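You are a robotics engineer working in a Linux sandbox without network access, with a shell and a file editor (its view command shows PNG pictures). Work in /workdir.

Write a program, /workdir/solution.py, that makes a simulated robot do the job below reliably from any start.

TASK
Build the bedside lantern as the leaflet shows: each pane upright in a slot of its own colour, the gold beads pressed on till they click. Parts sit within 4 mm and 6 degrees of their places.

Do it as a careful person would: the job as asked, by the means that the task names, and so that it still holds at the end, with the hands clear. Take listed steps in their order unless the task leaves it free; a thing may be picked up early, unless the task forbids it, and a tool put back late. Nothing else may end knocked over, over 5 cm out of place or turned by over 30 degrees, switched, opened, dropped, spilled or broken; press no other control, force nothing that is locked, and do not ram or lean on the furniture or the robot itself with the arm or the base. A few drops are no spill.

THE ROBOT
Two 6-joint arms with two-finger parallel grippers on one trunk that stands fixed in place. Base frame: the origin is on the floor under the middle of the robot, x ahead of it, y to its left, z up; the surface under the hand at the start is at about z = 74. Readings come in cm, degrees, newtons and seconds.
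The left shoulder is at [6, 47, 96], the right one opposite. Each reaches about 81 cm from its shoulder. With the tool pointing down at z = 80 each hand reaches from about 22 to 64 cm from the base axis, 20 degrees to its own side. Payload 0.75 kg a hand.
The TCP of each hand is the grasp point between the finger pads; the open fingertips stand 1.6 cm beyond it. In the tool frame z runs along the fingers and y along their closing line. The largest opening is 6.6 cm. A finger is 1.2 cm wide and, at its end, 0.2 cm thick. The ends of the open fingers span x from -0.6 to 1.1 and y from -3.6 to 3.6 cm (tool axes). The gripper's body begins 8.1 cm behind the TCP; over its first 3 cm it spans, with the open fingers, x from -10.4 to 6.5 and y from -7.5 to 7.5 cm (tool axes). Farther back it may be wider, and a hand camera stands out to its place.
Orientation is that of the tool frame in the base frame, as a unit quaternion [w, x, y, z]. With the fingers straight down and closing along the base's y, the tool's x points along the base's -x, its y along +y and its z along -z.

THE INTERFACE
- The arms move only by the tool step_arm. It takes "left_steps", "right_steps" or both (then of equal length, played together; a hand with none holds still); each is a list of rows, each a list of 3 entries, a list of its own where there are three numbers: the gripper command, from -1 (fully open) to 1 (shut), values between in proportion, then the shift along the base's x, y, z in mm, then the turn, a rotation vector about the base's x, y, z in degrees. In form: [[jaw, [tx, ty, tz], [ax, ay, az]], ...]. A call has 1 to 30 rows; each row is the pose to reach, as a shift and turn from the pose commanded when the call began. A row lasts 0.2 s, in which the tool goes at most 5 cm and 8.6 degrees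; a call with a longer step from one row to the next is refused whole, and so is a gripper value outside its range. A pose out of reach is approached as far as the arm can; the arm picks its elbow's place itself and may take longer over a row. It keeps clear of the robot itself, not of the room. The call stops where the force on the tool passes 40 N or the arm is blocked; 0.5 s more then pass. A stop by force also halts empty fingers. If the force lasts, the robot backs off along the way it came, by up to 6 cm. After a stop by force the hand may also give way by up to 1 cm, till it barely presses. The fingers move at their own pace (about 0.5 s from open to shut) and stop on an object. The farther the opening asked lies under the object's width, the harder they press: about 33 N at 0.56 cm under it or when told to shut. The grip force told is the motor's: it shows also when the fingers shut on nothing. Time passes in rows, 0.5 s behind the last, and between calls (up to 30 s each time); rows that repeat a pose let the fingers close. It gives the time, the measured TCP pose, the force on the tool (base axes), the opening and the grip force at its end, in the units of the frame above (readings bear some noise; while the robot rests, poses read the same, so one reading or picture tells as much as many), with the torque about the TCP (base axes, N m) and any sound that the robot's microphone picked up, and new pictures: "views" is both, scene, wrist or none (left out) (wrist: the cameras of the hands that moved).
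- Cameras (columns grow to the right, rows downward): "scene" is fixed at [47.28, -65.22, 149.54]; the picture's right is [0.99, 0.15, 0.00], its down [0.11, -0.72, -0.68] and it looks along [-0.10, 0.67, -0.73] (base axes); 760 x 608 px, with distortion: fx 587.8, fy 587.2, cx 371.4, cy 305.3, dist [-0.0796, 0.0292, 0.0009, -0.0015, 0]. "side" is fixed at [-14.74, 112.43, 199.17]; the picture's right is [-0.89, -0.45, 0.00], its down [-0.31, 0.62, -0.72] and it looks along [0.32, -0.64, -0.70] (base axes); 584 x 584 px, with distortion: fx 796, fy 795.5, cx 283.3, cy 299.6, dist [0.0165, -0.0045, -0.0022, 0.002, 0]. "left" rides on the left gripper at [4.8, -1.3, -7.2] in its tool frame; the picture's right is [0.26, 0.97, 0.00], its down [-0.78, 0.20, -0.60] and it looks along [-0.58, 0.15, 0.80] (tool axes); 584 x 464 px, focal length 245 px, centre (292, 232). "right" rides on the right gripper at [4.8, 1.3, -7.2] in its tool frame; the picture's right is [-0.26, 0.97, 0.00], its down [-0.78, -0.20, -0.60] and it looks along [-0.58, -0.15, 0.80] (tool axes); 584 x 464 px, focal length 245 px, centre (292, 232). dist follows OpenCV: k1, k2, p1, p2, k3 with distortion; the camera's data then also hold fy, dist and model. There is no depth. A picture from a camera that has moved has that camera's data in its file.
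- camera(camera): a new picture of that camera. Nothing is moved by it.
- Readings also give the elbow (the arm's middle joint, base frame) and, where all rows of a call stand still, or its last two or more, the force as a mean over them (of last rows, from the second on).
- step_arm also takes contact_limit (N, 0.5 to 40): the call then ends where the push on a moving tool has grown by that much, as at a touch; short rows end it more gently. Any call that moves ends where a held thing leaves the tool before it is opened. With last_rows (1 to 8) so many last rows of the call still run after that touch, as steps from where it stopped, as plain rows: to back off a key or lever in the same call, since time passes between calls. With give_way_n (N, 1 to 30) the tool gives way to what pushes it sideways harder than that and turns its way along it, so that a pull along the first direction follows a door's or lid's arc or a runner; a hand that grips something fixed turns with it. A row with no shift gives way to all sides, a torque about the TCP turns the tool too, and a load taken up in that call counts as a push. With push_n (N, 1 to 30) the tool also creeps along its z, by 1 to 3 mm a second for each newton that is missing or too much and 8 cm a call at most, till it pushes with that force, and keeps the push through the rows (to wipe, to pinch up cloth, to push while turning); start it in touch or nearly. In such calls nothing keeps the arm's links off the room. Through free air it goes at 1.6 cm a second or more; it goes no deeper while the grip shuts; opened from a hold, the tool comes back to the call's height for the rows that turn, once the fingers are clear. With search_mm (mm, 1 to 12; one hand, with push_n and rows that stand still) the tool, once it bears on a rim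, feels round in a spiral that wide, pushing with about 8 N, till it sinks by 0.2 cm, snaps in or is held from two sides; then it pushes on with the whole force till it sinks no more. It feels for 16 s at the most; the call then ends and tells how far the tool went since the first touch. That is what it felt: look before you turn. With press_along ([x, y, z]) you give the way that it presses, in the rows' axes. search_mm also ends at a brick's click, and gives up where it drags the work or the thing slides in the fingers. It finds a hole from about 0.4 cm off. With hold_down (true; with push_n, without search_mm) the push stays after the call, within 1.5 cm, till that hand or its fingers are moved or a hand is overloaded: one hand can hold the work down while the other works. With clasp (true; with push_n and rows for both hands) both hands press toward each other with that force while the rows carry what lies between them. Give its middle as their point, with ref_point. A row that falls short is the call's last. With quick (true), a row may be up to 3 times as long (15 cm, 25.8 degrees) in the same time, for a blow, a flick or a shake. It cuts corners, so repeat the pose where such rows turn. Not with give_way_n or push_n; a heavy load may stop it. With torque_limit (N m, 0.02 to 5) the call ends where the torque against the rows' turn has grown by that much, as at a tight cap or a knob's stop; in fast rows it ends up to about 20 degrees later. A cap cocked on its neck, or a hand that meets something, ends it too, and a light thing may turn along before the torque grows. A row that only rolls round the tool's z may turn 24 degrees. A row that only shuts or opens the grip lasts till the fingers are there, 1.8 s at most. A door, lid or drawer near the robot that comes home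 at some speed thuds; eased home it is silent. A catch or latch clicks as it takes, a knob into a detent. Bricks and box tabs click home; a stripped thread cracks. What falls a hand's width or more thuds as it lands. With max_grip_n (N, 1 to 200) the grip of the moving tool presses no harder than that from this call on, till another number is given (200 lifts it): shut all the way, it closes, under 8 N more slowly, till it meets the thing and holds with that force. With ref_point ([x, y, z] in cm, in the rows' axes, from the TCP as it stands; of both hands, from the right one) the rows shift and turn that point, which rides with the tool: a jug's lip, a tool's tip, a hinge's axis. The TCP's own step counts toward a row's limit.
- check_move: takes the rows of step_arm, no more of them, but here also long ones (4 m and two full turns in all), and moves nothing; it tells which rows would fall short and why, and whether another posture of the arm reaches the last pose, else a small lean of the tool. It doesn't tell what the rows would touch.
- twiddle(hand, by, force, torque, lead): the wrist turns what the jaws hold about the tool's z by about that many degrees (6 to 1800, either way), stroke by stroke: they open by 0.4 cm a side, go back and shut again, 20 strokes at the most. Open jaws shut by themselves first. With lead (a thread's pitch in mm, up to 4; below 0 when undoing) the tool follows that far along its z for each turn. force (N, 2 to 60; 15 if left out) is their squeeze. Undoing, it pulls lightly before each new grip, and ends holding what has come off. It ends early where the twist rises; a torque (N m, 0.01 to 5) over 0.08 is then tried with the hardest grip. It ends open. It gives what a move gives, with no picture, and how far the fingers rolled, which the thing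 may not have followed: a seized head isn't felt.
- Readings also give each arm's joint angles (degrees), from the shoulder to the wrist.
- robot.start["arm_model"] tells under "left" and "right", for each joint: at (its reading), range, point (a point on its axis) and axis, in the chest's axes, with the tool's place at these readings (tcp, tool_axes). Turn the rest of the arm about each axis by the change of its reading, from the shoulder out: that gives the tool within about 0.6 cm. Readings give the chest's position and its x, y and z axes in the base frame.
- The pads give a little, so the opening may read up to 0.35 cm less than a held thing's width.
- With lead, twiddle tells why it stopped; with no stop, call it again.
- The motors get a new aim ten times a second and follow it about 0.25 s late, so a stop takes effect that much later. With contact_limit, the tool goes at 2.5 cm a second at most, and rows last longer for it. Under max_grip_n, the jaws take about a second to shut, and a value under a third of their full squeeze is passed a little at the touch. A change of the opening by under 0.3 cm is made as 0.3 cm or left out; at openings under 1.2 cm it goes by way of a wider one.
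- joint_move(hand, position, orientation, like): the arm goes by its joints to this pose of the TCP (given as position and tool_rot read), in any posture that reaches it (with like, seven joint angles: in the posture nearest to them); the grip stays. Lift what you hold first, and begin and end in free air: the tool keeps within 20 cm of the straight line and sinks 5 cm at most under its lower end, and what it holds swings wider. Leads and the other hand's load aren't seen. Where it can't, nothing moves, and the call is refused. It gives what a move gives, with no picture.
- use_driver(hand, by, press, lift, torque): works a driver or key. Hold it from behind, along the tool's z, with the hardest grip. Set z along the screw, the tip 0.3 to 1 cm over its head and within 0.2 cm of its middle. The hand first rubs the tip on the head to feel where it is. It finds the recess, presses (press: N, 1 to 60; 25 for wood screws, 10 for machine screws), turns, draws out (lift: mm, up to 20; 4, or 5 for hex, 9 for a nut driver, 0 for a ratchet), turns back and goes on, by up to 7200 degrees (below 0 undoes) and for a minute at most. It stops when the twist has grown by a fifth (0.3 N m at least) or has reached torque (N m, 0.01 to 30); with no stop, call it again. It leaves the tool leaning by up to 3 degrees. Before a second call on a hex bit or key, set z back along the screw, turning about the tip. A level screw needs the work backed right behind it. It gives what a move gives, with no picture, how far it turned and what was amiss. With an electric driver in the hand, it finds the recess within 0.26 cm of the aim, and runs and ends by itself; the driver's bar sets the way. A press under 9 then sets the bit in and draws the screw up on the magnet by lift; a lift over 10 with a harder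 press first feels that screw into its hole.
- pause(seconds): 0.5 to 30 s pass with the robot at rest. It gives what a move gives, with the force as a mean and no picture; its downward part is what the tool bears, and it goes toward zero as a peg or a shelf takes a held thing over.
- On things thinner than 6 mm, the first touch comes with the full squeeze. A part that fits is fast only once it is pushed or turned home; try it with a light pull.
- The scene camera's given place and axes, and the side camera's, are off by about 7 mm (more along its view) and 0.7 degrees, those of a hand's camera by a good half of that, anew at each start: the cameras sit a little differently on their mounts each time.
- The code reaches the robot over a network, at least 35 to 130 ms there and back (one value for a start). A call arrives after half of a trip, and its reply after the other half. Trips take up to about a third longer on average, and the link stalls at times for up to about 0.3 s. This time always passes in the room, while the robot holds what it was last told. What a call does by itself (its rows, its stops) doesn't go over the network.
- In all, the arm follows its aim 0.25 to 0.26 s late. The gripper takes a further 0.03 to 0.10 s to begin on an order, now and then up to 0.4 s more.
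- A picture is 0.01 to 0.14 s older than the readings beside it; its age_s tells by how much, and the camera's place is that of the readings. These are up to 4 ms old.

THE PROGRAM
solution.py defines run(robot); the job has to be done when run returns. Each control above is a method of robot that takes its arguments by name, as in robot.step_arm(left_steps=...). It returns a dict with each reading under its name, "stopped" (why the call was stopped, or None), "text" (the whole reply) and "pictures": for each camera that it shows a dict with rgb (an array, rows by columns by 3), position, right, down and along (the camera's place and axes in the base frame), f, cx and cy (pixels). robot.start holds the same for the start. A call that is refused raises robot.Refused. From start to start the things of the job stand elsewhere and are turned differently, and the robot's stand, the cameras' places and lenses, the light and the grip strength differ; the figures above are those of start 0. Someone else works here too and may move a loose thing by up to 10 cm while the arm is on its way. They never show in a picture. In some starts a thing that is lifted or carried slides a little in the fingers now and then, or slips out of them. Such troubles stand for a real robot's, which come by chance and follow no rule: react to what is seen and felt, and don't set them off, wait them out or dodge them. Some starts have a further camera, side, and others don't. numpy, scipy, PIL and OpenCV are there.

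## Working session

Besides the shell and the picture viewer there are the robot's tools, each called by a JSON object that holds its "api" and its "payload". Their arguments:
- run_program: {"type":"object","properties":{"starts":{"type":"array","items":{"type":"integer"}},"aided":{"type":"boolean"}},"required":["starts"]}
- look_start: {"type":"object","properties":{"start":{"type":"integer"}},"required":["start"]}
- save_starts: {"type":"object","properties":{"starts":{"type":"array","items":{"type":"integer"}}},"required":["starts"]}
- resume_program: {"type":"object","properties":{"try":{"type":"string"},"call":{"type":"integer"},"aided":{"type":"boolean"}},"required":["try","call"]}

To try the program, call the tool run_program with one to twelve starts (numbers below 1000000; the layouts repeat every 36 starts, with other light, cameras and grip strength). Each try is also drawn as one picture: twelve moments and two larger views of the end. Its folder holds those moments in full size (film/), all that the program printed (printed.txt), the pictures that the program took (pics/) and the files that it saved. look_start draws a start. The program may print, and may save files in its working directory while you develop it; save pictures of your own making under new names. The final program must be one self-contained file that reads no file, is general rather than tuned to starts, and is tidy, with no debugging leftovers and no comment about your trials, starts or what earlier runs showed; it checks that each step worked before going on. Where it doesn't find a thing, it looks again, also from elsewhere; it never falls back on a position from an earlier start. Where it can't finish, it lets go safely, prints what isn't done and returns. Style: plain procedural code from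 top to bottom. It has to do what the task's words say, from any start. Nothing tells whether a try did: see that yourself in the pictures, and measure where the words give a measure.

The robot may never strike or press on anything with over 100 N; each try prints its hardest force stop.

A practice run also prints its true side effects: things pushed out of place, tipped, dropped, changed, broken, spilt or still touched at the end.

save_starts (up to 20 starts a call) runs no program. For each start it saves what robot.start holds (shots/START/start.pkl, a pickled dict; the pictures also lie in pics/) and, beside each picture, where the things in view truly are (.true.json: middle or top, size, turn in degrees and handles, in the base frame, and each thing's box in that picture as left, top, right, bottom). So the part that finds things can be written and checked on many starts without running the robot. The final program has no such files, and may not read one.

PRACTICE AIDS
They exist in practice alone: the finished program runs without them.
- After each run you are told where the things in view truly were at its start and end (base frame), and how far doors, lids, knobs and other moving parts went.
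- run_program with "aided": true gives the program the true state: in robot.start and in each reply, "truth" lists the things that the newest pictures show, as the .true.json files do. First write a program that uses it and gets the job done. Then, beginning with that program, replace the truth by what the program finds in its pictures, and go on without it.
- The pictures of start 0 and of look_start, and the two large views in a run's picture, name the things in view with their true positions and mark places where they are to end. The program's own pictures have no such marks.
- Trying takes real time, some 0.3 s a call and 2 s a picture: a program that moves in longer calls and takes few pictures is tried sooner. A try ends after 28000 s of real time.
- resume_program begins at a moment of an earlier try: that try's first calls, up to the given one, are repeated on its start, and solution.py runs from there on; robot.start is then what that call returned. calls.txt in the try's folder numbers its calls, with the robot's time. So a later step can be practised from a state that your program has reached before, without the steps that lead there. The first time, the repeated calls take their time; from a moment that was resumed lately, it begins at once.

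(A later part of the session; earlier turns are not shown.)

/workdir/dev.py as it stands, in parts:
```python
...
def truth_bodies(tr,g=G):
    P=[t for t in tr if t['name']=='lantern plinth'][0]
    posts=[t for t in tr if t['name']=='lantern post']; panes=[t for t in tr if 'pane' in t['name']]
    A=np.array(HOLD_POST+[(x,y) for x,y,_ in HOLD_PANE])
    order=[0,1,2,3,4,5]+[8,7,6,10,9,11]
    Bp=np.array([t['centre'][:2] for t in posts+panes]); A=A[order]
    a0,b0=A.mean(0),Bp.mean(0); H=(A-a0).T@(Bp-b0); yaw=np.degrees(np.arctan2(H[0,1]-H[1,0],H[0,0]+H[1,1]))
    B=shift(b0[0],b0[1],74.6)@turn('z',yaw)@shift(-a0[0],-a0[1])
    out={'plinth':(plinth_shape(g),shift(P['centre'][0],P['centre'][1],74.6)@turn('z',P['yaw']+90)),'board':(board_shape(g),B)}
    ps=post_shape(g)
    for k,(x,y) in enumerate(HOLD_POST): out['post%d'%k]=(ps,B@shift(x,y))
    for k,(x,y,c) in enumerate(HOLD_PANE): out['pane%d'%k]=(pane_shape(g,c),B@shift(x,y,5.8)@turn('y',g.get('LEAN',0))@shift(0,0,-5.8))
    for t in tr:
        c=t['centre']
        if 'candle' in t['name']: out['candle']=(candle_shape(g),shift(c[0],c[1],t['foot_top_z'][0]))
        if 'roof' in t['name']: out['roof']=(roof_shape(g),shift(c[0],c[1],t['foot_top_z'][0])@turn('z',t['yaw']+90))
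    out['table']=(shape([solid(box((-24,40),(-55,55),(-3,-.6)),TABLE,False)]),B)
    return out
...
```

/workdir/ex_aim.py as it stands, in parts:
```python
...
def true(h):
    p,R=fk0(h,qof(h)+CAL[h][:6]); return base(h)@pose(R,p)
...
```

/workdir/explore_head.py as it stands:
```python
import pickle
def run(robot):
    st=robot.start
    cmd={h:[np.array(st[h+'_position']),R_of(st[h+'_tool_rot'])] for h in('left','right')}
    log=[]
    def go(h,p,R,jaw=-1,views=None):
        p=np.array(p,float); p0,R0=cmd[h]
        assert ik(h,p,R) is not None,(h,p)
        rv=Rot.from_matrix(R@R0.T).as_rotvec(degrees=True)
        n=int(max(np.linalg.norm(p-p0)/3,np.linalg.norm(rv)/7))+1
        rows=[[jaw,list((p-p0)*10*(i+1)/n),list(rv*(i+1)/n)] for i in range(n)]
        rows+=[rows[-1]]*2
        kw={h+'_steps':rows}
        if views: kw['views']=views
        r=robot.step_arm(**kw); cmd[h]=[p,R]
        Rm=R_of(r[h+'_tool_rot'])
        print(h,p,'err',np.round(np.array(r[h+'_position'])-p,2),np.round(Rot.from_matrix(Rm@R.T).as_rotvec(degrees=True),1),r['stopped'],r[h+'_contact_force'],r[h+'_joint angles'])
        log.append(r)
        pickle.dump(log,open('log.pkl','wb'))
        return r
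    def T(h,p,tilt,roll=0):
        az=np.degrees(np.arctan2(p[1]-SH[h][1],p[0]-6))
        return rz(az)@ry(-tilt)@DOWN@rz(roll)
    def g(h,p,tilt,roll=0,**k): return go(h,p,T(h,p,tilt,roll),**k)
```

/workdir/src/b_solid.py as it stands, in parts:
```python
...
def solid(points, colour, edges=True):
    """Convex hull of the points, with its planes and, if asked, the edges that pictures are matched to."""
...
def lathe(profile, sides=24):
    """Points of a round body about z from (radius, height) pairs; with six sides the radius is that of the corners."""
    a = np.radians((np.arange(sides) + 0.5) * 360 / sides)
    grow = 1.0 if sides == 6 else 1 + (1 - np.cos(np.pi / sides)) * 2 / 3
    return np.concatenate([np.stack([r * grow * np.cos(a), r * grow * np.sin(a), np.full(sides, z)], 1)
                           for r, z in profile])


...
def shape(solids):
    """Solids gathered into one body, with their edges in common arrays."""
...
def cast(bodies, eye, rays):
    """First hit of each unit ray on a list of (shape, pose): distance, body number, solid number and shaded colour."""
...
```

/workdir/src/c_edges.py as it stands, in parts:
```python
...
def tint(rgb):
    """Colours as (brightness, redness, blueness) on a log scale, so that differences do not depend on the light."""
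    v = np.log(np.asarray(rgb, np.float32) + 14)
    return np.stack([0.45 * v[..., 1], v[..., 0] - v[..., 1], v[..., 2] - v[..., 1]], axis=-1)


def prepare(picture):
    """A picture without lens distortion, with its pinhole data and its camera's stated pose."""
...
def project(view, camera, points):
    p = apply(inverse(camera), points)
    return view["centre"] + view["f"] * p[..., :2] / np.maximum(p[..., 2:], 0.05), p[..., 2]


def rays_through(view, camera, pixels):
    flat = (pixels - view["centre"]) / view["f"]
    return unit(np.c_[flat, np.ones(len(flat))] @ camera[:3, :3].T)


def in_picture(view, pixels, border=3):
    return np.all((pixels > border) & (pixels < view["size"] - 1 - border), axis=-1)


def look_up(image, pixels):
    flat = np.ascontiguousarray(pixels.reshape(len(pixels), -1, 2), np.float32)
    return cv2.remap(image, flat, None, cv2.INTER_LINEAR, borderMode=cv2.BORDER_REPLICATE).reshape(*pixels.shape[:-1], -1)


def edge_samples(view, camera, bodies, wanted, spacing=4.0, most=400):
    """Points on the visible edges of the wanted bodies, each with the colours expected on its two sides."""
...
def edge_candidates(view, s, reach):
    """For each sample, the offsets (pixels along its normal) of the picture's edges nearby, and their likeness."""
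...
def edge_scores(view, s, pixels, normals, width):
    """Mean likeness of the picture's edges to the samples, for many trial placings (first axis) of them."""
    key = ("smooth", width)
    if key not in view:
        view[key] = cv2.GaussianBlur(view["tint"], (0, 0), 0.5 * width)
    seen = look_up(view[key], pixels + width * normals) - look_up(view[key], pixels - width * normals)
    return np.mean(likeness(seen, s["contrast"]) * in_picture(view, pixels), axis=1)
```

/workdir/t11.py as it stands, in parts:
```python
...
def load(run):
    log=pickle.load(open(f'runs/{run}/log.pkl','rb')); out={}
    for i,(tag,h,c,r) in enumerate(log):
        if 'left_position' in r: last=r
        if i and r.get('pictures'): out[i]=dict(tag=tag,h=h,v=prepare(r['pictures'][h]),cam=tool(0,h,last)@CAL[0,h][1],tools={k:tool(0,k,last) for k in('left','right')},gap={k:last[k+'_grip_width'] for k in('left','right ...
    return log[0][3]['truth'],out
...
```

View /workdir/v/a.png

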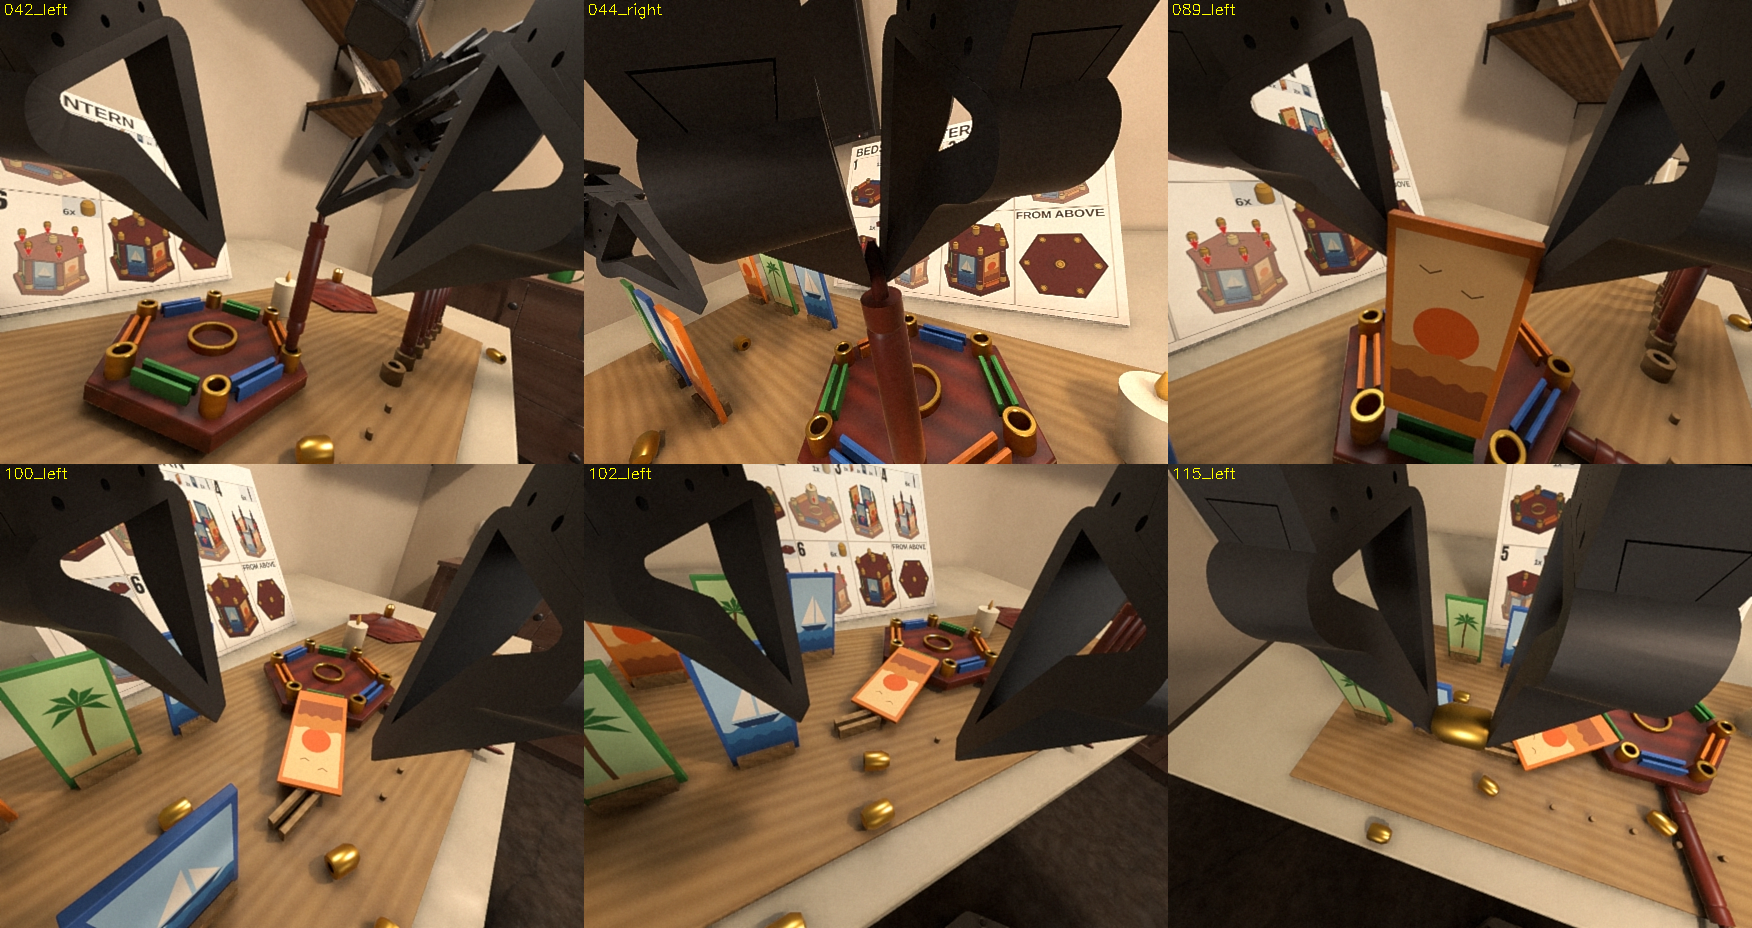

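```bash
cd /workdir && df -h . | tail -1 && mkdir -p old && cp -r src old/src0 && mv t[0-9]*.py ex[0-9].py explore_head.py old/ && cat > src/a_base.py <<'E'
"""Builds the bedside lantern: candle, six panes, six posts, roof, six beads.

The program keeps a model of the kit and of its own arms, matches the model's edges to every picture it takes, and
plans each grip and each path in that model. Lengths are in cm, angles in degrees.
"""
import cv2
import numpy as np
from scipy.spatial import ConvexHull
from scipy.spatial.transform import Rotation

cv2.setNumThreads(1)

# ---------------------------------------------------------------- poses (4 x 4 matrices, or stacks of them)

UP = np.array([0.0, 0.0, 1.0])


def unit(v):
    return v / np.maximum(np.linalg.norm(v, axis=-1, keepdims=True), 1e-9)


def pose(axes, origin):
    T = np.zeros(np.broadcast_shapes(np.shape(axes)[:-2], np.shape(origin)[:-1]) + (4, 4))
    T[..., :3, :3], T[..., :3, 3], T[..., 3, 3] = axes, origin, 1
    return T


def shift(x, y=None, z=0.0):
    return pose(np.eye(3), x if y is None else np.stack(np.broadcast_arrays(x, y, z), axis=-1))


def turn(axis, degrees):
    i, j = {"x": (1, 2), "y": (2, 0), "z": (0, 1)}[axis]
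    T = shift(np.zeros(np.shape(degrees) + (3,)))
    T[..., i, i] = T[..., j, j] = np.cos(np.radians(degrees))
    T[..., j, i] = np.sin(np.radians(degrees))
    T[..., i, j] = -T[..., j, i]
    return T


def inverse(T):
    return pose(T[..., :3, :3].swapaxes(-1, -2), -(T[..., None, :3, 3] @ T[..., :3, :3])[..., 0, :])


def apply(T, points):
    origin = T[..., :3, 3] if np.ndim(points) == 1 else T[..., None, :3, 3]
    return np.asarray(points, float) @ T[..., :3, :3].swapaxes(-1, -2) + origin


def twist(v):
    """Pose from a shift and a rotation vector."""
    v = np.array(v, float)
    return pose(Rotation.from_rotvec(v[..., 3:], degrees=True).as_matrix(), v[..., :3])


def untwist(T):
    return np.concatenate([T[..., :3, 3], Rotation.from_matrix(T[..., :3, :3]).as_rotvec(degrees=True)], axis=-1)


def carry_over(T):
    """Matrix that takes a small twist in the frame T to the same motion in T's parent frame."""
    axes = T[:3, :3]
    return np.block([[axes, np.radians(np.cross(T[:3, 3], axes.T).T)], [np.zeros((3, 3)), axes]])


def heading(v):
    return np.degrees(np.arctan2(v[..., 1], v[..., 0]))


def wrap(degrees, period=360.0):
    return (degrees + period / 2) % period - period / 2


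def angle_between(a, b):
    return np.degrees(np.arccos(np.clip(np.sum(unit(a) * unit(b), axis=-1), -1, 1)))
E
cat > src/d_kit.py <<'E'


# ---------------------------------------------------------------- the kit; each part's origin is the middle of its foot

WOOD, STAND, CLOTH = (185, 130, 68), (130, 88, 48), (200, 170, 130)
RED, BRASS, GOLD, WAX, DARK, GREY = (130, 48, 35), (205, 145, 45), (185, 130, 28), (250, 225, 175), (45, 18, 8), (45, 42, 40)
FRAME = {"blue": (70, 105, 165), "orange": (225, 115, 45), "green": (70, 145, 55)}
WINDOW = {"blue": (165, 175, 190), "orange": (255, 215, 150), "green": (190, 205, 130)}
TABLE_HEIGHT, BOARD_THICKNESS = 74.0, 0.6
BOARD_X, BOARD_Y = (-19.97, 12.86), (-41.8, 41.8)
DECK, SOCKET_RIM, RING_RIM, SHOULDER_HEIGHT, POST_HEIGHT, EAVES, BEAD_LENGTH = 2.02, 3.75, 2.73, 11.77, 14.1, 0.52, 2.37
CORNERS = turn("z", 30 + 60 * np.arange(6)) @ shift(7.793, 0)
SIDES = turn("z", 60 * np.arange(6)) @ shift(6.751, 0)
SIDE_COLOURS = ["blue", "orange", "green"] * 2
POST_STANDS = shift(-13.0, -15 - 4.4 * np.arange(6))
PANE_STANDS = shift(np.repeat([-9.7, 5.3], 3), np.tile([18.0, 27.0, 36.0], 2))
STAND_COLOURS = ["orange", "blue", "green", "blue", "green", "orange"]


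def mouth(T, radius, height, colour):
    """The opening of a hole, as a thin disc on the surface."""
    return solid(apply(T, lathe([(radius, height - 0.01), (radius, height + 0.01)])), colour)


def board_shape():
    solids = [solid(box(BOARD_X, BOARD_Y, (-BOARD_THICKNESS, 0)), WOOD),
              solid(box((-24, 45), (-58, 58), (-4, -BOARD_THICKNESS)), CLOTH, edges=False)]
    solids += [solid(apply(T, lathe([(1.18, 0), (1.18, 1.68)], 16)), STAND) for T in POST_STANDS]
    solids += [solid(apply(T, box((-0.68, 0.68), (-2.3, 2.3), (0, 1.2))), STAND) for T in PANE_STANDS]
    solids += [solid(lathe([(0.28, 0), (0.28, 0.6)], 8) + (-14.5, y, 0), STAND, edges=False) for y in range(-10, 11, 4)]
    return shape(solids)


def plinth_shape():
    solids = [solid(lathe([(9.683, 0), (9.683, DECK)], 6), RED),
              solid(lathe([(2.324, DECK), (2.324, RING_RIM)], 32), BRASS), mouth(np.eye(4), 1.978, RING_RIM, RED)]
    for corner, side, colour in zip(CORNERS, SIDES, SIDE_COLOURS):
        solids += [solid(apply(corner, lathe([(0.937, DECK), (0.937, SOCKET_RIM)])), BRASS),
                   mouth(corner, 0.614, SOCKET_RIM, DARK)]
        solids += [solid(apply(side, box((0.285 * s, 0.692 * s), (-2.29, 2.29), (DECK, 3.19))), FRAME[colour])
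                   for s in (-1, 1)]
    return shape(solids)


def candle_shape():
    return shape([solid(lathe([(1.896, 0), (1.896, 4.96)], 32), WAX),
                  solid(lathe([(0.2, 4.96), (0.4, 5.8), (0.08, 6.8)], 12), (240, 160, 55))])


def pane_shape(colour):
    return shape([solid(box((-0.259, 0.259), (-2.816, 2.816), (0, 11.53)), FRAME[colour]),
                  solid(box((-0.265, 0.265), (-2.453, 2.453), (3.2, 11.167)), WINDOW[colour]),
                  solid(box((-0.265, 0.265), (-2.453, 2.453), (2.6, 3.2)), WINDOW[colour], edges=False)])


def post_shape():
    return shape([solid(lathe([(0.41, 0), (0.565, 0.12), (0.565, 1.77)]), RED),
                  solid(lathe([(0.825, 1.77), (0.825, SHOULDER_HEIGHT)]), RED),
                  solid(lathe([(0.335, SHOULDER_HEIGHT), (0.335, 13.59), (0.147, POST_HEIGHT)], 16), RED)])


def roof_shape():
    solids = [solid(lathe(profile, 6), RED) for profile in
              ([(9.574, 0), (9.574, EAVES)], [(6.22, EAVES), (3.13, 1.52)], [(3.13, 1.52), (1.17, 3.21)])]
    solids.append(solid(lathe([(1.087, 3.21), (1.087, 5.14), (0.59, 5.65)]), BRASS))
    return shape(solids + [mouth(corner, 0.457, EAVES, DARK) for corner in CORNERS])


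def bead_shape():
    return shape([solid(lathe([(0.78, 0), (0.875, 0.2), (0.875, 1.63), (0.8, 1.94), (0.55, BEAD_LENGTH)]), GOLD),
                  mouth(np.eye(4), 0.375, 0, DARK)])


def lying(height, middle):
    """A part on its side with its middle over the origin."""
    return shift(-middle, 0, height) @ turn("y", 90)


# period: the turn about its own axis after which a part looks the same; rests: the ways it can lie on a flat top
KINDS = {
    "board": {"shape": board_shape(), "colour": WOOD, "period": 360, "rests": [np.eye(4)]},
    "plinth": {"shape": plinth_shape(), "colour": RED, "period": 180, "rests": [np.eye(4)]},
    "candle": {"shape": candle_shape(), "colour": WAX, "period": 15, "rests": [np.eye(4), lying(1.9, 2.5)]},
    "post": {"shape": post_shape(), "colour": RED, "period": 15, "rests": [lying(0.825, 6.8)]},
    "roof": {"shape": roof_shape(), "colour": RED, "period": 60, "rests": [np.eye(4)]},
    "bead": {"shape": bead_shape(), "colour": GOLD, "period": 15, "rests": [lying(0.875, 1.15), np.eye(4)]},
    **{colour + " pane": {"shape": pane_shape(colour), "colour": FRAME[colour], "period": 180, "rests": [lying(0.26, 5.8)]}
       for colour in FRAME}}
E
cat > src/e_arm.py <<'E'


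# ---------------------------------------------------------------- the arms

HANDS = ("left", "right")
OTHER = {"left": "right", "right": "left"}
SHOULDER = {"left": np.array([6.0, 47.0, 96.0]), "right": np.array([6.0, -47.0, 96.0])}
ELBOW_OFFSET, UPPER_ARM, FOREARM, WRIST = 5.955, 30.0, 30.0, 19.97
JOINT_AXES = "zyyzyz"
LINKS = shift(np.array([[0, 0, 0], [0, 0, 0], [ELBOW_OFFSET, 0, UPPER_ARM], [0, 0, FOREARM], [0, 0, 0], [0, 0, 0]], float))
JOINT_LOW, JOINT_HIGH = np.array([-100, -60, 24, -135, 10, -165]), np.array([100, 68.5, 165, 135, 120, 165])
FINGERS_DOWN = turn("y", 180)
WIDEST = 6.6

FINGER = np.vstack([box((-0.17, 0.83), (0, 0.13), (1.65,)), box((-2.6, 2.3), (0.6, 2.6), (-4.6, -7.1))])
GRIPPER_BOXES = [((-1.75, 1.6), (-7.5, 7.5), (-9.6, -7.1)), ((-11.8, 0), (-2.6, 2.6), (-15, -10.3)),
                 ((-2.7, 2.7), (-2.7, 2.7), (-22, -9.6)), ((2, 6.6), (-2.5, 2.5), (-10.3, -7.6))]
FINGER_SHAPES = [shape([solid(FINGER * (1, side, 1), GREY, edges=False)]) for side in (1, -1)]
GRIPPER_SHAPE = shape([solid(box(*b), GREY, edges=False) for b in GRIPPER_BOXES])
LINK_SHAPE = shape([solid(box((-3.5, 3.5), (-3.5, 3.5), (-3, FOREARM)), GREY, edges=False)])


def chain(joints):
    """The frames of the six joints and of the tool, from the shoulder."""
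    frames, T = [], np.eye(4)
    for k, axis in enumerate(JOINT_AXES):
        T = T @ LINKS[k] @ turn(axis, joints[..., k])
        frames.append(T)
    return frames + [T @ shift(0, 0, WRIST)]


def solve_joints(T):
    """Joint angles, elbow up, for tool poses given from the shoulder; an arm that is too short comes out straight."""
    wrist = T[..., :3, 3] - WRIST * T[..., :3, 2]
    upper, lean = np.hypot(ELBOW_OFFSET, UPPER_ARM), np.arctan2(ELBOW_OFFSET, UPPER_ARM)
    bend = np.arccos(np.clip((np.sum(wrist ** 2, axis=-1) - upper ** 2 - FOREARM ** 2) / (2 * upper * FOREARM), -1, 1))
    slope = np.arctan2(np.hypot(wrist[..., 0], wrist[..., 1]), wrist[..., 2])
    shoulder = np.degrees(slope - np.arctan2(FOREARM * np.sin(bend), upper + FOREARM * np.cos(bend)) - lean)
    waist, elbow = heading(wrist), np.degrees(bend + lean)
    M = turn("y", -shoulder - elbow) @ turn("z", -waist) @ T
    return np.stack([waist, shoulder, elbow, heading(M[..., :2, 2]), np.degrees(np.arccos(np.clip(M[..., 2, 2], -1, 1))),
                     np.degrees(np.arctan2(M[..., 2, 1], -M[..., 2, 0]))], axis=-1)


def within_limits(joints):
    return np.all((joints > JOINT_LOW) & (joints < JOINT_HIGH), axis=-1)
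E
cat > src/f_model.py <<'E'


# ---------------------------------------------------------------- the model: frames whose errors are estimated together

def spread(lengths, angles):
    return np.concatenate([np.broadcast_to(lengths, 3), np.broadcast_to(angles, 3)])


FLAT = spread((1, 1, 0), (0, 0, 1))
SWAY = spread(0.05, 0.12)


def set_frame(world, name, parent, T, doubt, **facts):
    """Hangs a frame, new or not, on a parent; doubt is the spread of its pose, about its own axes."""
    if name not in world["frames"]:
        count = len(world["error"])
        world["frames"][name] = {"slot": slice(count, count + 6)}
        world["error"], world["cov"] = np.pad(world["error"], (0, 6)), np.pad(world["cov"], (0, 6))
    frame = world["frames"][name]
    frame.update(parent=parent, pose=T, **facts)
    world["error"][frame["slot"]] = world["cov"][frame["slot"]] = world["cov"][:, frame["slot"]] = 0
    world["cov"][frame["slot"], frame["slot"]] = np.diag(np.square(doubt))


def add_doubt(world, name, doubt, pivot=None):
    """Allows for a further motion of a frame, about the axes of the pivot (a pose in the room) if there is one."""
    slot = world["frames"][name]["slot"]
    root = np.diag(doubt) if pivot is None else carry_over(inverse(placed(world, name)) @ pivot) * doubt
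    world["cov"][slot, slot] += root @ root.T


def arm_frames(world, hand, joints):
    """Where the joints and the tool truly are when the joints read like this."""
    offsets = world["error"][world["frames"][hand + " joints"]["slot"]]
    base = placed(world, hand + " base")
    return [base @ T for T in chain(joints + offsets)]


def joints_for(world, hand, T):
    """The joint readings at which the tool truly has this pose."""
    sway, offsets = (world["error"][world["frames"][name]["slot"]] for name in (hand, hand + " joints"))
    return solve_joints(inverse(placed(world, hand + " base")) @ T @ inverse(twist(sway))) - offsets


def placed(world, name):
    """The pose of a frame in the room, as best known."""
    if name is None:
        return np.eye(4)
    frame = world["frames"][name]
    above = arm_frames(world, name, world[name]["joints"])[6] if name in HANDS else placed(world, frame["parent"])
    return above @ frame["pose"] @ twist(world["error"][frame["slot"]])


def motion(world, name):
    """How the frame moves in the room (as a twist) for each of the estimated errors."""
    if name is None:
        return np.zeros((6, len(world["error"])))
    frame = world["frames"][name]
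    M = motion(world, frame["parent"])
    M[:, frame["slot"]] = carry_over(placed(world, name))
    if name in HANDS:
        joints = zip(arm_frames(world, name, world[name]["joints"]), JOINT_AXES)
        M[:, world["frames"][name + " joints"]["slot"]] = np.transpose(
            [carry_over(T)[:, 3 + "xyz".index(axis)] for T, axis in joints])
    return M


def doubt_between(world, name, other, point):
    """Largest spread of a point that rides with one frame, as seen from another."""
    J = np.c_[np.eye(3), np.radians(np.cross(point, np.eye(3)))] @ (motion(world, name) - motion(world, other))
    return np.sqrt(np.linalg.eigvalsh(J[:2] @ world["cov"] @ J[:2].T)[-1])


def things(world, kind=""):
    """Names of the things of a kind whose place is known."""
    return [name for name, frame in world["frames"].items() if frame.get("known") and frame["kind"].endswith(kind)]


def kind_of(world, name):
    return KINDS[world["frames"][name]["kind"]]


def scenery(world):
    """The names of the known things, and their shapes and poses followed by those of the arms."""
    names = things(world)
    bodies = [(kind_of(world, name)["shape"], placed(world, name)) for name in names]
    for hand in HANDS:
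        tool, links = placed(world, hand), arm_frames(world, hand, world[hand]["joints"])
        bodies += [(GRIPPER_SHAPE, tool), (LINK_SHAPE, links[1]), (LINK_SHAPE, links[2])]
        bodies += [(finger, tool @ shift(0, side * world[hand]["gap"] / 2)) for finger, side in zip(FINGER_SHAPES, (1, -1))]
    return names, bodies


def take_readings(world, reply):
    """Notes the arms' readings; the part of a hand's error that comes from play in the joints changes as they move."""
    for hand in HANDS:
        arm, (w, x, y, z) = world[hand], reply[hand + "_tool_rot"]
        read = pose(Rotation.from_quat([x, y, z, w]).as_matrix(), reply[hand + "_position"] - SHOULDER[hand])
        joints = solve_joints(read)
        moved = np.abs(joints - arm.get("joints", joints)).max()
        if moved > 0.1:
            kept, slot = 0.85 * np.exp(-moved / 20), world["frames"][hand]["slot"]
            world["error"][slot] *= kept
            world["cov"][slot] *= kept
            world["cov"][:, slot] *= kept
            add_doubt(world, hand, SWAY * np.sqrt(1 - kept ** 2))
        arm.update(read=read, joints=joints, gap=reply[hand + "_grip_width"], force=np.array(reply[hand + "_contact_force"]))


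def new_world(robot):
    world = {"robot": robot, "frames": {}, "error": np.zeros(0), "cov": np.zeros((0, 0)), "random": np.random.default_rng(1)}
    for hand in HANDS:
        world[hand] = {"jaw": -1.0, "holds": None}
        set_frame(world, hand + " base", None, shift(SHOULDER[hand]), spread(0.4, 0.6))
        set_frame(world, hand + " joints", None, np.eye(4), (1.2, 1.2, 1.5, 3.0, 2.0, 3.0))
        set_frame(world, hand, hand + " base", np.eye(4), SWAY)
    take_readings(world, robot.start)
    for hand in HANDS:
        world[hand]["command"] = world[hand]["read"]
    for camera, picture in robot.start["pictures"].items():
        stated = prepare(picture)["stated"]
        if camera in HANDS:
            set_frame(world, camera + " camera", camera, inverse(placed(world, camera)) @ stated, spread(0.35, 0.45))
        else:
            set_frame(world, camera + " camera", None, stated, spread((0.6, 0.6, 1.2), 0.7))
    return world
E
python3 - <<'E'
import pickle,numpy as np,json
for s in (0,1,5):
    d=pickle.load(open(f'/workdir/shots/{s}/start.pkl','rb'))
    for c,p in d['pictures'].items(): print(s,c,{k:v for k,v in p.items() if k!='rgb'})
print([ (s,len(pickle.load(open(f'/workdir/shots/{s}/start.pkl','rb'))['pictures'])) for s in range(36)])
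E
```

```text
/dev/vda        252G  2.0G   80G   3% /
0 scene {'position': array([ 47.28, -65.22, 149.54]), 'right': array([0.9882, 0.1532, 0.    ]), 'down': array([ 0.1123, -0.7248, -0.6797]), 'along': array([-0.1041,  0.6717, -0.7335]), 'f': 587.8, 'cx': 371.4, 'cy': 305.3, 'fy': 587.2, 'dist': array([-0.0796,  0.0292,  0.0009, -0.0015,  0.    ]), 'model': 'radial', 'age_s': 0.097}
0 right {'position': array([ 28.04, -11.44, 111.36]), 'right': array([ 0.2534,  0.9672, -0.0156]), 'down': array([ 0.7833, -0.1957,  0.59  ]), 'along': array([ 0.5676, -0.1618, -0.8073]), 'f': 245.0, 'cx': 292.0, 'cy': 232.0, 'age_s': 0.104}
0 left {'position': array([ 27.11,  13.94, 109.57]), 'right': array([-0.2522,  0.9676,  0.0164]), 'down': array([0.7827, 0.194 , 0.5915]), 'along': array([ 0.5691,  0.162 , -0.8062]), 'f': 245.0, 'cx': 292.0, 'cy': 232.0, 'age_s': 0.081}
0 side {'position': array([-14.74, 112.43, 199.17]), 'right': array([-0.8929, -0.4503,  0.    ]), 'down': array([-0.3135,  0.6217, -0.7178]), 'along': array([ 0.3232, -0.6409, -0.6963]), 'f': 796.0, 'cx': 283.3, 'cy': 299.6, 'fy': 795.5, 'dist': array([ 0.0165, -0.0045, -0.0022,  0.002 ,  0.    ]), 'model': 'radial', 'age_s': 0.096}
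1 scene {'position': array([ 89.28,  41.84, 156.37]), 'right': array([-0.6157,  0.788 ,  0.    ]), 'down': array([ 0.6102,  0.4768, -0.6328]), 'along': array([-0.4986, -0.3896, -0.7743]), 'f': 622.3, 'cx': 371.4, 'cy': 305.3, 'fy': 621.7, 'dist': array([-0.0796,  0.0292,  0.0009, -0.0015,  0.    ]), 'model': 'radial', 'age_s': 0.072}
1 right {'position': array([ 29.8 ,  -5.22, 106.06]), 'right': array([ 0.2512,  0.9678, -0.0164]), 'down': array([ 0.7834, -0.1934,  0.5906]), 'along': array([ 0.5684, -0.1613, -0.8067]), 'f': 245.0, 'cx': 292.0, 'cy': 232.0, 'age_s': 0.03}
1 left {'position': array([ 41.08,  35.16, 109.95]), 'right': array([-0.2552,  0.9669,  0.0093]), 'down': array([0.7839, 0.2013, 0.5872]), 'along': array([ 0.566 ,  0.1571, -0.8094]), 'f': 245.0, 'cx': 292.0, 'cy': 232.0, 'age_s': 0.05}
1 side {'position': array([ 12.72, -20.1 , 211.11]), 'right': array([ 0.5438, -0.8392,  0.    ]), 'down': array([-0.8095, -0.5246, -0.2636]), 'along': array([ 0.2212,  0.1433, -0.9646]), 'f': 796.0, 'cx': 283.3, 'cy': 299.6, 'fy': 795.5, 'dist': array([ 0.0165, -0.0045, -0.0022,  0.002 ,  0.    ]), 'model': 'radial', 'age_s': 0.094}
5 scene {'position': array([ 27.57, -68.36, 154.28]), 'right': array([ 0.9851, -0.172 ,  0.    ]), 'down': array([-0.1271, -0.7276, -0.6742]), 'along': array([ 0.116 ,  0.6641, -0.7386]), 'f': 577.2, 'cx': 371.4, 'cy': 305.3, 'fy': 576.7, 'dist': array([-0.0796,  0.0292,  0.0009, -0.0015,  0.    ]), 'model': 'radial', 'age_s': 0.097}
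5 right {'position': array([ 23.65,  -3.26, 112.23]), 'right': array([ 0.2508,  0.968 , -0.015 ]), 'down': array([ 0.7821, -0.1935,  0.5924]), 'along': array([ 0.5705, -0.1602, -0.8055]), 'f': 245.0, 'cx': 292.0, 'cy': 232.0, 'age_s': 0.043}
5 left {'position': array([ 30.74,  20.7 , 106.5 ]), 'right': array([-0.2539,  0.9672,  0.0141]), 'down': array([0.7834, 0.1971, 0.5894]), 'along': array([ 0.5673,  0.1608, -0.8077]), 'f': 245.0, 'cx': 292.0, 'cy': 232.0, 'age_s': 0.03}
5 side {'position': array([ 26.36, -13.61, 183.51]), 'right': array([ 0.9695, -0.2449,  0.    ]), 'down': array([-0.2391, -0.9464, -0.217 ]), 'along': array([ 0.0531,  0.2104, -0.9762]), 'f': 492.4, 'cx': 283.3, 'cy': 299.6, 'fy': 492.1, 'dist': array([ 0.0165, -0.0045, -0.0022,  0.002 ,  0.    ]), 'model': 'radial', 'age_s': 0.103}
[(0, 4), (1, 4), (2, 4), (3, 4), (4, 4), (5, 4), (6, 4), (7, 4), (8, 4), (9, 4), (10, 4), (11, 4), (12, 4), (13, 4), (14, 4), (15, 4), (16, 4), (17, 4), (18, 4), (19, 4), (20, 4), (21, 4), (22, 4), (23, 4), (24, 4), (25, 4), (26, 4), (27, 4), (28, 4), (29, 4), (30, 4), (31, 4), (32, 4), (33, 4), (34, 4), (35, 4)]
```

```bash
cd /workdir && cat > src/g_look.py <<'E'


# ---------------------------------------------------------------- matching the model to a picture

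GOOD_FIT = 0.33


def samples(world, view, wanted, spacing, most):
    """Edge samples of the wanted things, with how they move in the picture for each of the estimated errors."""
    names, bodies = scenery(world)
    camera = placed(world, view["camera"])
    s = edge_samples(view, camera, bodies, [names.index(name) for name in wanted], spacing, most)
    if s is None:
        return None
    p = apply(inverse(camera), s["point"])
    pull = view["f"] / p[:, 2, None, None] * (camera[:3, :2].T - (p[:, :2] / p[:, 2:])[..., None] * camera[:3, 2])
    pull = np.concatenate([pull, np.radians(np.cross(s["point"][:, None], pull))], axis=2)
    s["slope"], own = np.zeros((len(p), 2, len(world["error"]))), motion(world, view["camera"])
    for b in np.unique(s["body"]):
        s["slope"][s["body"] == b] = pull[s["body"] == b] @ (motion(world, names[b]) - own)
    s["across"], s["name"] = np.einsum("ni,nij->nj", s["normal"], s["slope"]), np.array(names)[s["body"]]
    return s


def sweep(world, view, wanted):
    """Tries many errors within the model's doubt and keeps those that suit the picture best; returns their score."""
    s = samples(world, view, wanted, 4.0, max(120 // len(wanted), 60))
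    if s is None:
        return 0.0
    s = {key: v[::1 + len(v) // 200] for key, v in s.items()}
    variance, shapes = np.linalg.eigh(s["across"] @ world["cov"] @ s["across"].T)
    variance, shapes = np.maximum(variance[-7:], 1e-6), shapes[:, -7:]
    modes, sizes = world["cov"] @ s["across"].T @ shapes / np.sqrt(variance), np.sqrt(variance / len(shapes))
    moves = (s["slope"] @ modes).reshape(-1, len(sizes)).T
    width = float(np.clip(np.round(sizes[-1] / 4), 1.5, 5))
    count = int(np.clip(4 * np.prod(np.maximum(2.5 * sizes / width, 1)), 60, 4000))
    tries = np.vstack([0 * sizes, 1.3 * world["random"].normal(size=(count, len(sizes))) * (sizes > 0.3 * width)])
    for width in (width, max(0.7 * width, 1.5), max(0.45 * width, 1.5), 1.5):
        pixels = s["pixel"] + (tries @ moves).reshape(len(tries), -1, 2)
        scores = edge_scores(view, s, pixels, s["normal"], width) * np.exp(-0.008 * np.sum(tries ** 2, axis=1))
        best = tries[np.argsort(-scores)[:6]]
        steps = world["random"].normal(size=(30, *best.shape)) * np.minimum(0.55 * width / sizes, 0.5)
        tries = np.vstack([best, *(best + steps)])
    world["error"] += modes @ best[0]
    return scores.max()


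def absorb(world, view, wanted):
    """Corrects the model by the edges of the wanted things. Returns for each (how well it fits, its count of samples)."""
    prior, cov, fits = world["error"].copy(), world["cov"], {}
    if wanted:
        sweep(world, view, wanted)
    for reach, widths in ((5, (2.5, 2.5, 2, 1.5, 1.2)), (3, (1.2, 1, 0.9, 0.8))):
        s = samples(world, view, wanted, 3.0, 300)
        if s is None:
            world["error"] = prior
            return fits
        J, start = s["across"], world["error"].copy()
        offsets, likely = edge_candidates(view, s, reach)
        doubt, counts = np.sqrt(np.sum(J @ cov * J, axis=1) + 0.8 ** 2), np.bincount(s["body"])[s["body"]]
        for width in widths:
            width = np.minimum(width, doubt)
            near = likely * np.exp(-0.5 * ((offsets - (J @ (world["error"] - start))[:, None]) / width[:, None]) ** 2)
            total = near.sum(1)
            match, target = total / (total + 0.2), np.sum(near * offsets, axis=1) / (total + 1e-9)
            weighted = J.T * (match / width ** 2 / (1 + counts / 40))
            after = np.linalg.solve(np.eye(len(cov)) + cov @ (weighted @ J), cov)
            world["error"] = prior + after @ (weighted @ (target + J @ (start - prior)))
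        fits.update({name: (match[s["name"] == name].mean(), np.sum(s["name"] == name)) for name in map(str, set(s["name"]))})
        wanted = [name for name in wanted if name in fits and fits[name][0] > GOOD_FIT and fits[name][1] >= 8]
    if wanted:
        world["cov"] = (after + after.T) / 2
    else:
        world["error"] = prior
    return fits


def hunt(world, view, name, parent, guesses, doubt, along=()):
    """Puts a thing at the best of several guessed poses, each tried with some leeway; returns the score."""
    error, best = world["error"].copy(), (-1, None)
    for T in guesses:
        set_frame(world, name, parent, T, np.zeros(6), known=True)
        add_doubt(world, name, doubt, placed(world, parent) @ shift(apply(T, middle_of(world, name))))
        score = sweep(world, view, [name, *along])
        best = max(best, (score, inverse(placed(world, parent)) @ placed(world, name)), key=lambda b: b[0])
        world["error"] = error.copy()
    set_frame(world, name, parent, best[1], np.zeros(6))
    add_doubt(world, name, np.minimum(doubt, spread(1.0, 8.0)), placed(world, parent) @ shift(apply(best[1], middle_of(world, name))))
    return best[0]


def middle_of(world, name):
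    points = kind_of(world, name)["shape"]["points"]
    return (points.min(0) + points.max(0)) / 2
E
cat > lib.py <<'E'
import pickle,glob,sys,time,json,os
for _f in sorted(glob.glob('/workdir/src/*.py')): exec(compile(open(_f).read(),_f,'exec'))
np.set_printoptions(linewidth=200,suppress=True,precision=2)
class Still:
    def __init__(s,start): s.start=start
def start_of(n):
    d=pickle.load(open(f'/workdir/shots/{n}/start.pkl','rb'))
    d['truth']=max((json.load(open(f))['things'] for f in glob.glob(f'/workdir/shots/{n}/pics/*.true.json')),key=len); return d
def mkview(p,c): v=prepare(p); v['camera']=c+' camera'; return v
def overlay(world,view,scale=1,wanted=None):
    im=cv2.resize(np.clip(255*(view['rgb']/255)**.8,0,255).astype(np.uint8)[...,::-1],None,fx=scale,fy=scale,interpolation=cv2.INTER_CUBIC).copy()
    s=samples(world,view,wanted or things(world),3,400)
    if s is not None:
        o,l=edge_candidates(view,s,2); w=(l*np.exp(-.5*(o/.9)**2)).sum(1)
        for i,(p,n) in enumerate(zip(s['pixel'],s['normal'])):
            t=np.array([n[1],-n[0]])*.7
            cv2.line(im,tuple((((p-t+.5)*scale-.5)*16).astype(int)),tuple((((p+t+.5)*scale-.5)*16).astype(int)),(0,255,0) if w[i]>.15 else (255,0,255),1,cv2.LINE_AA,4)
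    return im[::-1,::-1].copy() if view['camera'][0] in 'lr' else im
def grid(ims,cols,out='/workdir/v/a.png'):
    H=max(i.shape[0] for i in ims);W=max(i.shape[1] for i in ims)
    ims=[np.pad(i,((0,H-i.shape[0]),(0,W-i.shape[1]),(0,0))) for i in ims]
    while len(ims)%cols: ims.append(ims[0]*0)
    cv2.imwrite(out,np.vstack([np.hstack(ims[i:i+cols]) for i in range(0,len(ims),cols)]))
def true_board(tr):
    posts=[t for t in tr if t['name']=='lantern post']; panes=[t for t in tr if 'pane' in t['name']]
    A=np.vstack([POST_STANDS[:,:2,3],PANE_STANDS[:,:2,3]])[[0,1,2,3,4,5,8,7,6,10,9,11]]
    Bp=np.array([t['centre'][:2] for t in posts+panes])
    a0,b0=A.mean(0),Bp.mean(0); H=(A-a0).T@(Bp-b0); yaw=np.degrees(np.arctan2(H[0,1]-H[1,0],H[0,0]+H[1,1]))
    return shift(b0[0],b0[1],74.6)@turn('z',yaw)@shift(-a0[0],-a0[1])
def fs(f): return ' '.join('%s:%.2f/%d'%(k.replace(' ',''),*v) for k,v in sorted(f.items()))
E
cat > t1.py <<'E'
from lib import *
def lay_out(world):
    set_frame(world,'board',None,np.eye(4),np.zeros(6),kind='board',known=True)
    for k,T in enumerate(POST_STANDS): set_frame(world,f'post {k}','board',T,spread((.04,.04,.02),(.3,.3,0)),kind='post',known=True)
    for k,(T,c) in enumerate(zip(PANE_STANDS,STAND_COLOURS)): set_frame(world,f'pane {k}','board',T,spread((.05,.1,.02),(.2,2,.5)),kind=c+' pane',known=True)
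for n in map(int,sys.argv[1:]):
    d=start_of(n); w=new_world(Still(d)); lay_out(w); B=true_board(d['truth'])
    for c in('scene','side'):
        t=time.time(); v=mkview(d['pictures'][c],c)
        sc=hunt(w,v,'board',None,[shift(x,y,74.6) for x in range(42,67,8) for y in range(-12,21,8)],spread((3,3,.2),(.1,.1,2.5)),[k for k in things(w) if k!='board'])
        print(n,c,'%.2f'%sc,untwist(inverse(B)@placed(w,'board')),'%.1fs'%(time.time()-t))
E
export OMP_NUM_THREADS=1 OPENBLAS_NUM_THREADS=1; python3 t1.py 0 1 2 3 4 5
```

```text
0 scene 0.44 [-0.58 -0.16  0.02 -0.    0.01  0.17] 0.7s
0 side 0.48 [ 0.29  0.4  -0.   -0.    0.    0.25] 0.5s
1 scene 0.51 [ 0.14  0.67 -0.01  0.01  0.    0.56] 0.7s
1 side 0.52 [-1.61  0.47 -0.01 -0.   -0.   -0.06] 0.6s
2 scene 0.50 [-1.43 -1.45 -0.02  0.01  0.   -0.1 ] 0.6s
2 side 0.46 [-1.02  1.26 -0.02 -0.   -0.    0.7 ] 0.6s
3 scene 0.49 [ 0.32  0.58 -0.    0.   -0.   -0.03] 0.7s
3 side 0.54 [-0.1   0.19  0.01  0.    0.    0.44] 0.6s
4 scene 0.49 [-1.65 -0.4   0.01  0.    0.   -0.07] 0.6s
4 side 0.46 [-0.97  0.55  0.02  0.    0.    0.27] 0.6s
5 scene 0.46 [-1.11  0.68 -0.    0.01 -0.    1.  ] 0.6s
5 side 0.43 [-0.83  1.75 -0.   -0.   -0.01  0.3 ] 0.7s
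```

```bash
cd /workdir && cat >> src/g_look.py <<'E'


def study(world, view, unsure=()):
    """Matches first the things that have lain still, which fixes the camera, then each thing that may have moved."""
    alone = [name for name in things(world) if name in unsure or world["frames"][name]["parent"] in HANDS]
    fits = absorb(world, view, [name for name in things(world) if name not in alone])
    for name in alone:
        fits.update(absorb(world, view, [name]))
    return fits


# ---------------------------------------------------------------- finding things

def open_ground(world, view):
    """Mask of the pixels where the model expects bare board or table, and the picture's colour cast there."""
    camera, (names, bodies) = placed(world, view["camera"]), scenery(world)
    pixels = np.stack(np.meshgrid(*(np.arange(1.5, size, 4) for size in view["size"])), axis=-1)
    _, which, part, _ = cast(bodies, camera[:3, 3], rays_through(view, camera, pixels.reshape(-1, 2)))
    free = (which == names.index("board")).reshape(pixels.shape[:2])
    wood = look_up(view["tint"], pixels)[free & (part == 0).reshape(free.shape)]
    free = cv2.resize(free.astype(np.uint8), tuple(map(int, view["size"])), interpolation=cv2.INTER_NEAREST)
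    return cv2.erode(free, np.ones((5, 5))) > 0, np.median(wood, axis=0) - tint(WOOD) if len(wood) > 50 else np.zeros(3)
E
cat > t2.py <<'E'
from lib import *
exec(open('t1.py').read().split('for n in')[0])
import collections
out=collections.defaultdict(list)
for n in range(36):
    d=start_of(n); w=new_world(Still(d)); lay_out(w); B=true_board(d['truth'])
    v=mkview(d['pictures']['scene'],'scene')
    sc=hunt(w,v,'board',None,[shift(x,y,74.6) for x in range(42,67,8) for y in range(-12,21,8)],spread((3,3,.2),(.1,.1,2.5)),[k for k in things(w) if k!='board'])
    f=study(w,v); e=untwist(inverse(B)@placed(w,'board'))
    free,cast_=open_ground(w,v)
    print(n,'%.2f'%sc,e[[0,1,5]],'board %.2f'%f['board'][0],'posts %.2f'%np.mean([f[k][0] for k in f if 'post' in k]),'panes %.2f'%np.mean([f[k][0] for k in f if 'pane' in k]),cast_)
    cam=placed(w,'scene camera')
    for t in d['truth']:
        for nm,off,r in(('plinth',(4,0,.1),1),('roof',(6,0,-1.8),1),('candle',(0,0,-.5),1),('bead',(0,0,0),3),('post',(0,0,2),0)):
            if nm in t['name']:
                p=apply(placed(w,'board')@inverse(B),np.array(t['centre'])+off); px=project(v,cam,p)[0].round().astype(int)
                if in_picture(v,px,5): out[nm].append(np.median(v['tint'][px[1]-r:px[1]+r+1,px[0]-r:px[0]+r+1].reshape(-1,3),0)-cast_)
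for k,x in out.items(): print(k,np.percentile(x,[10,50,90],axis=0).T.tolist().__repr__()[:0],np.percentile(x,[15,50,85],axis=0).T.ravel(),'model',tint(KINDS[k]['colour']))
print(tint(WOOD),tint(CLOTH),tint(STAND))
E
export OMP_NUM_THREADS=1 OPENBLAS_NUM_THREADS=1; python3 t2.py
```

```text
0 0.44 [-0.45 -0.24 -0.04] board 0.65 posts 0.54 panes 0.56 [-0.11 -0.02  0.13]
1 0.51 [ 0.02  0.26 -0.09] board 0.53 posts 0.64 panes 0.70 [-0.11 -0.07  0.19]
2 0.50 [-0.98 -0.84 -0.03] board 0.49 posts 0.66 panes 0.68 [-0.1  -0.06  0.2 ]
3 0.49 [ 0.45  0.41 -0.29] board 0.49 posts 0.67 panes 0.64 [-0.11 -0.07  0.18]
4 0.49 [-1.37 -0.02 -0.27] board 0.56 posts 0.60 panes 0.61 [-0.08 -0.06  0.18]
5 0.46 [-0.95  0.84  0.73] board 0.62 posts 0.52 panes 0.55 [-0.08 -0.06  0.14]
6 0.44 [-0.88  0.15 -0.11] board 0.62 posts 0.53 panes 0.54 [-0.09 -0.05  0.2 ]
7 0.49 [ 0.38  0.91 -0.22] board 0.65 posts 0.60 panes 0.56 [-0.08 -0.04  0.14]
8 0.52 [1.   0.34 0.87] board 0.56 posts 0.65 panes 0.66 [-0.11 -0.06  0.16]
9 0.57 [-0.78 -0.52  0.49] board 0.62 posts 0.63 panes 0.72 [-0.09 -0.08  0.18]
10 0.45 [-0.99  0.4   0.1 ] board 0.51 posts 0.59 panes 0.55 [-0.1  -0.04  0.13]
11 0.55 [-0.72  0.31 -0.03] board 0.67 posts 0.56 panes 0.68 [-0.12 -0.05  0.16]
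12 0.48 [ 0.57 -0.11 -0.89] board 0.61 posts 0.55 panes 0.57 [-0.14  0.    0.11]
13 0.44 [-0.22 -0.2  -0.01] board 0.66 posts 0.59 panes 0.60 [-0.08 -0.13  0.22]
14 0.45 [-1.01  0.14  0.64] board 0.61 posts 0.59 panes 0.60 [-0.11 -0.01  0.16]
15 0.45 [-0.41  0.75  0.4 ] board 0.54 posts 0.54 panes 0.68 [-0.11 -0.08  0.18]
16 0.46 [-0.11  0.51 -0.25] board 0.57 posts 0.66 panes 0.53 [-0.1  -0.05  0.15]
17 0.48 [-1.2   0.11 -0.55] board 0.56 posts 0.65 panes 0.56 [-0.11 -0.06  0.18]
18 0.53 [-1.08  0.69 -0.03] board 0.57 posts 0.65 panes 0.65 [-0.1  -0.04  0.14]
19 0.55 [-1.45  0.49 -0.45] board 0.59 posts 0.65 panes 0.71 [-0.09 -0.05  0.18]
20 0.52 [-0.4   0.83 -0.38] board 0.48 posts 0.62 panes 0.69 [-0.06 -0.05  0.18]
21 0.50 [ 0.15  0.79 -0.3 ] board 0.59 posts 0.57 panes 0.62 [-0.1  -0.03  0.12]
22 0.44 [-0.76  0.36  0.36] board 0.59 posts 0.54 panes 0.46 [-0.09 -0.05  0.12]
23 0.46 [-0.8  -0.47 -0.38] board 0.60 posts 0.59 panes 0.60 [-0.07 -0.05  0.19]
24 0.47 [-0.19 -0.38  0.15] board 0.57 posts 0.55 panes 0.61 [-0.07 -0.01  0.11]
25 0.52 [-0.09  0.53 -0.17] board 0.66 posts 0.56 panes 0.64 [-0.1  -0.01  0.13]
26 0.44 [-1.41  0.87 -0.34] board 0.51 posts 0.70 panes 0.59 [-0.08 -0.1   0.2 ]
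27 0.43 [ 0.19  0.41 -0.3 ] board 0.58 posts 0.56 panes 0.67 [-0.11 -0.02  0.16]
28 0.52 [-0.76  0.35  0.31] board 0.59 posts 0.60 panes 0.63 [-0.06 -0.03  0.11]
29 0.56 [-0.76  0.18  0.27] board 0.61 posts 0.65 panes 0.69 [-0.05 -0.07  0.2 ]
30 0.45 [-0.13  0.74  0.14] board 0.54 posts 0.58 panes 0.59 [-0.06 -0.06  0.15]
31 0.43 [-0.82  0.54  0.54] board 0.57 posts 0.57 panes 0.63 [-0.12 -0.05  0.18]
32 0.47 [-0.56 -0.18  0.16] board 0.49 posts 0.63 panes 0.63 [-0.08 -0.06  0.19]
33 0.45 [-1.81 -1.25 -0.26] board 0.60 posts 0.53 panes 0.54 [-0.1  -0.02  0.16]
34 0.47 [ 1.35 -0.18 -0.21] board 0.61 posts 0.57 panes 0.65 [-0.06 -0.06  0.16]
35 0.45 [-1.8  -1.04 -0.62] board 0.54 posts 0.57 panes 0.58 [-0.09 -0.07  0.22]
plinth  [ 1.92  1.98  2.12  0.33  0.59  0.7  -0.35 -0.33 -0.28] model [ 1.86  0.84 -0.24]
candle  [ 2.35  2.48  2.57  0.12  0.17  0.23 -0.44 -0.38 -0.34] model [ 2.46  0.1  -0.23]
post  [ 1.69  1.78  1.86  0.69  0.77  0.87 -0.53 -0.49 -0.43] model [ 1.86  0.84 -0.24]
roof  [ 1.94  2.07  2.13  0.51  0.63  0.83 -0.46 -0.32 -0.26] model [ 1.86  0.84 -0.24]
bead  [ 2.07  2.15  2.28  0.31  0.38  0.42 -1.15 -1.02 -0.85] model [ 2.24  0.32 -1.23]
[ 2.24  0.32 -0.56] [ 2.35  0.15 -0.25] [ 2.08  0.34 -0.5 ]
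```

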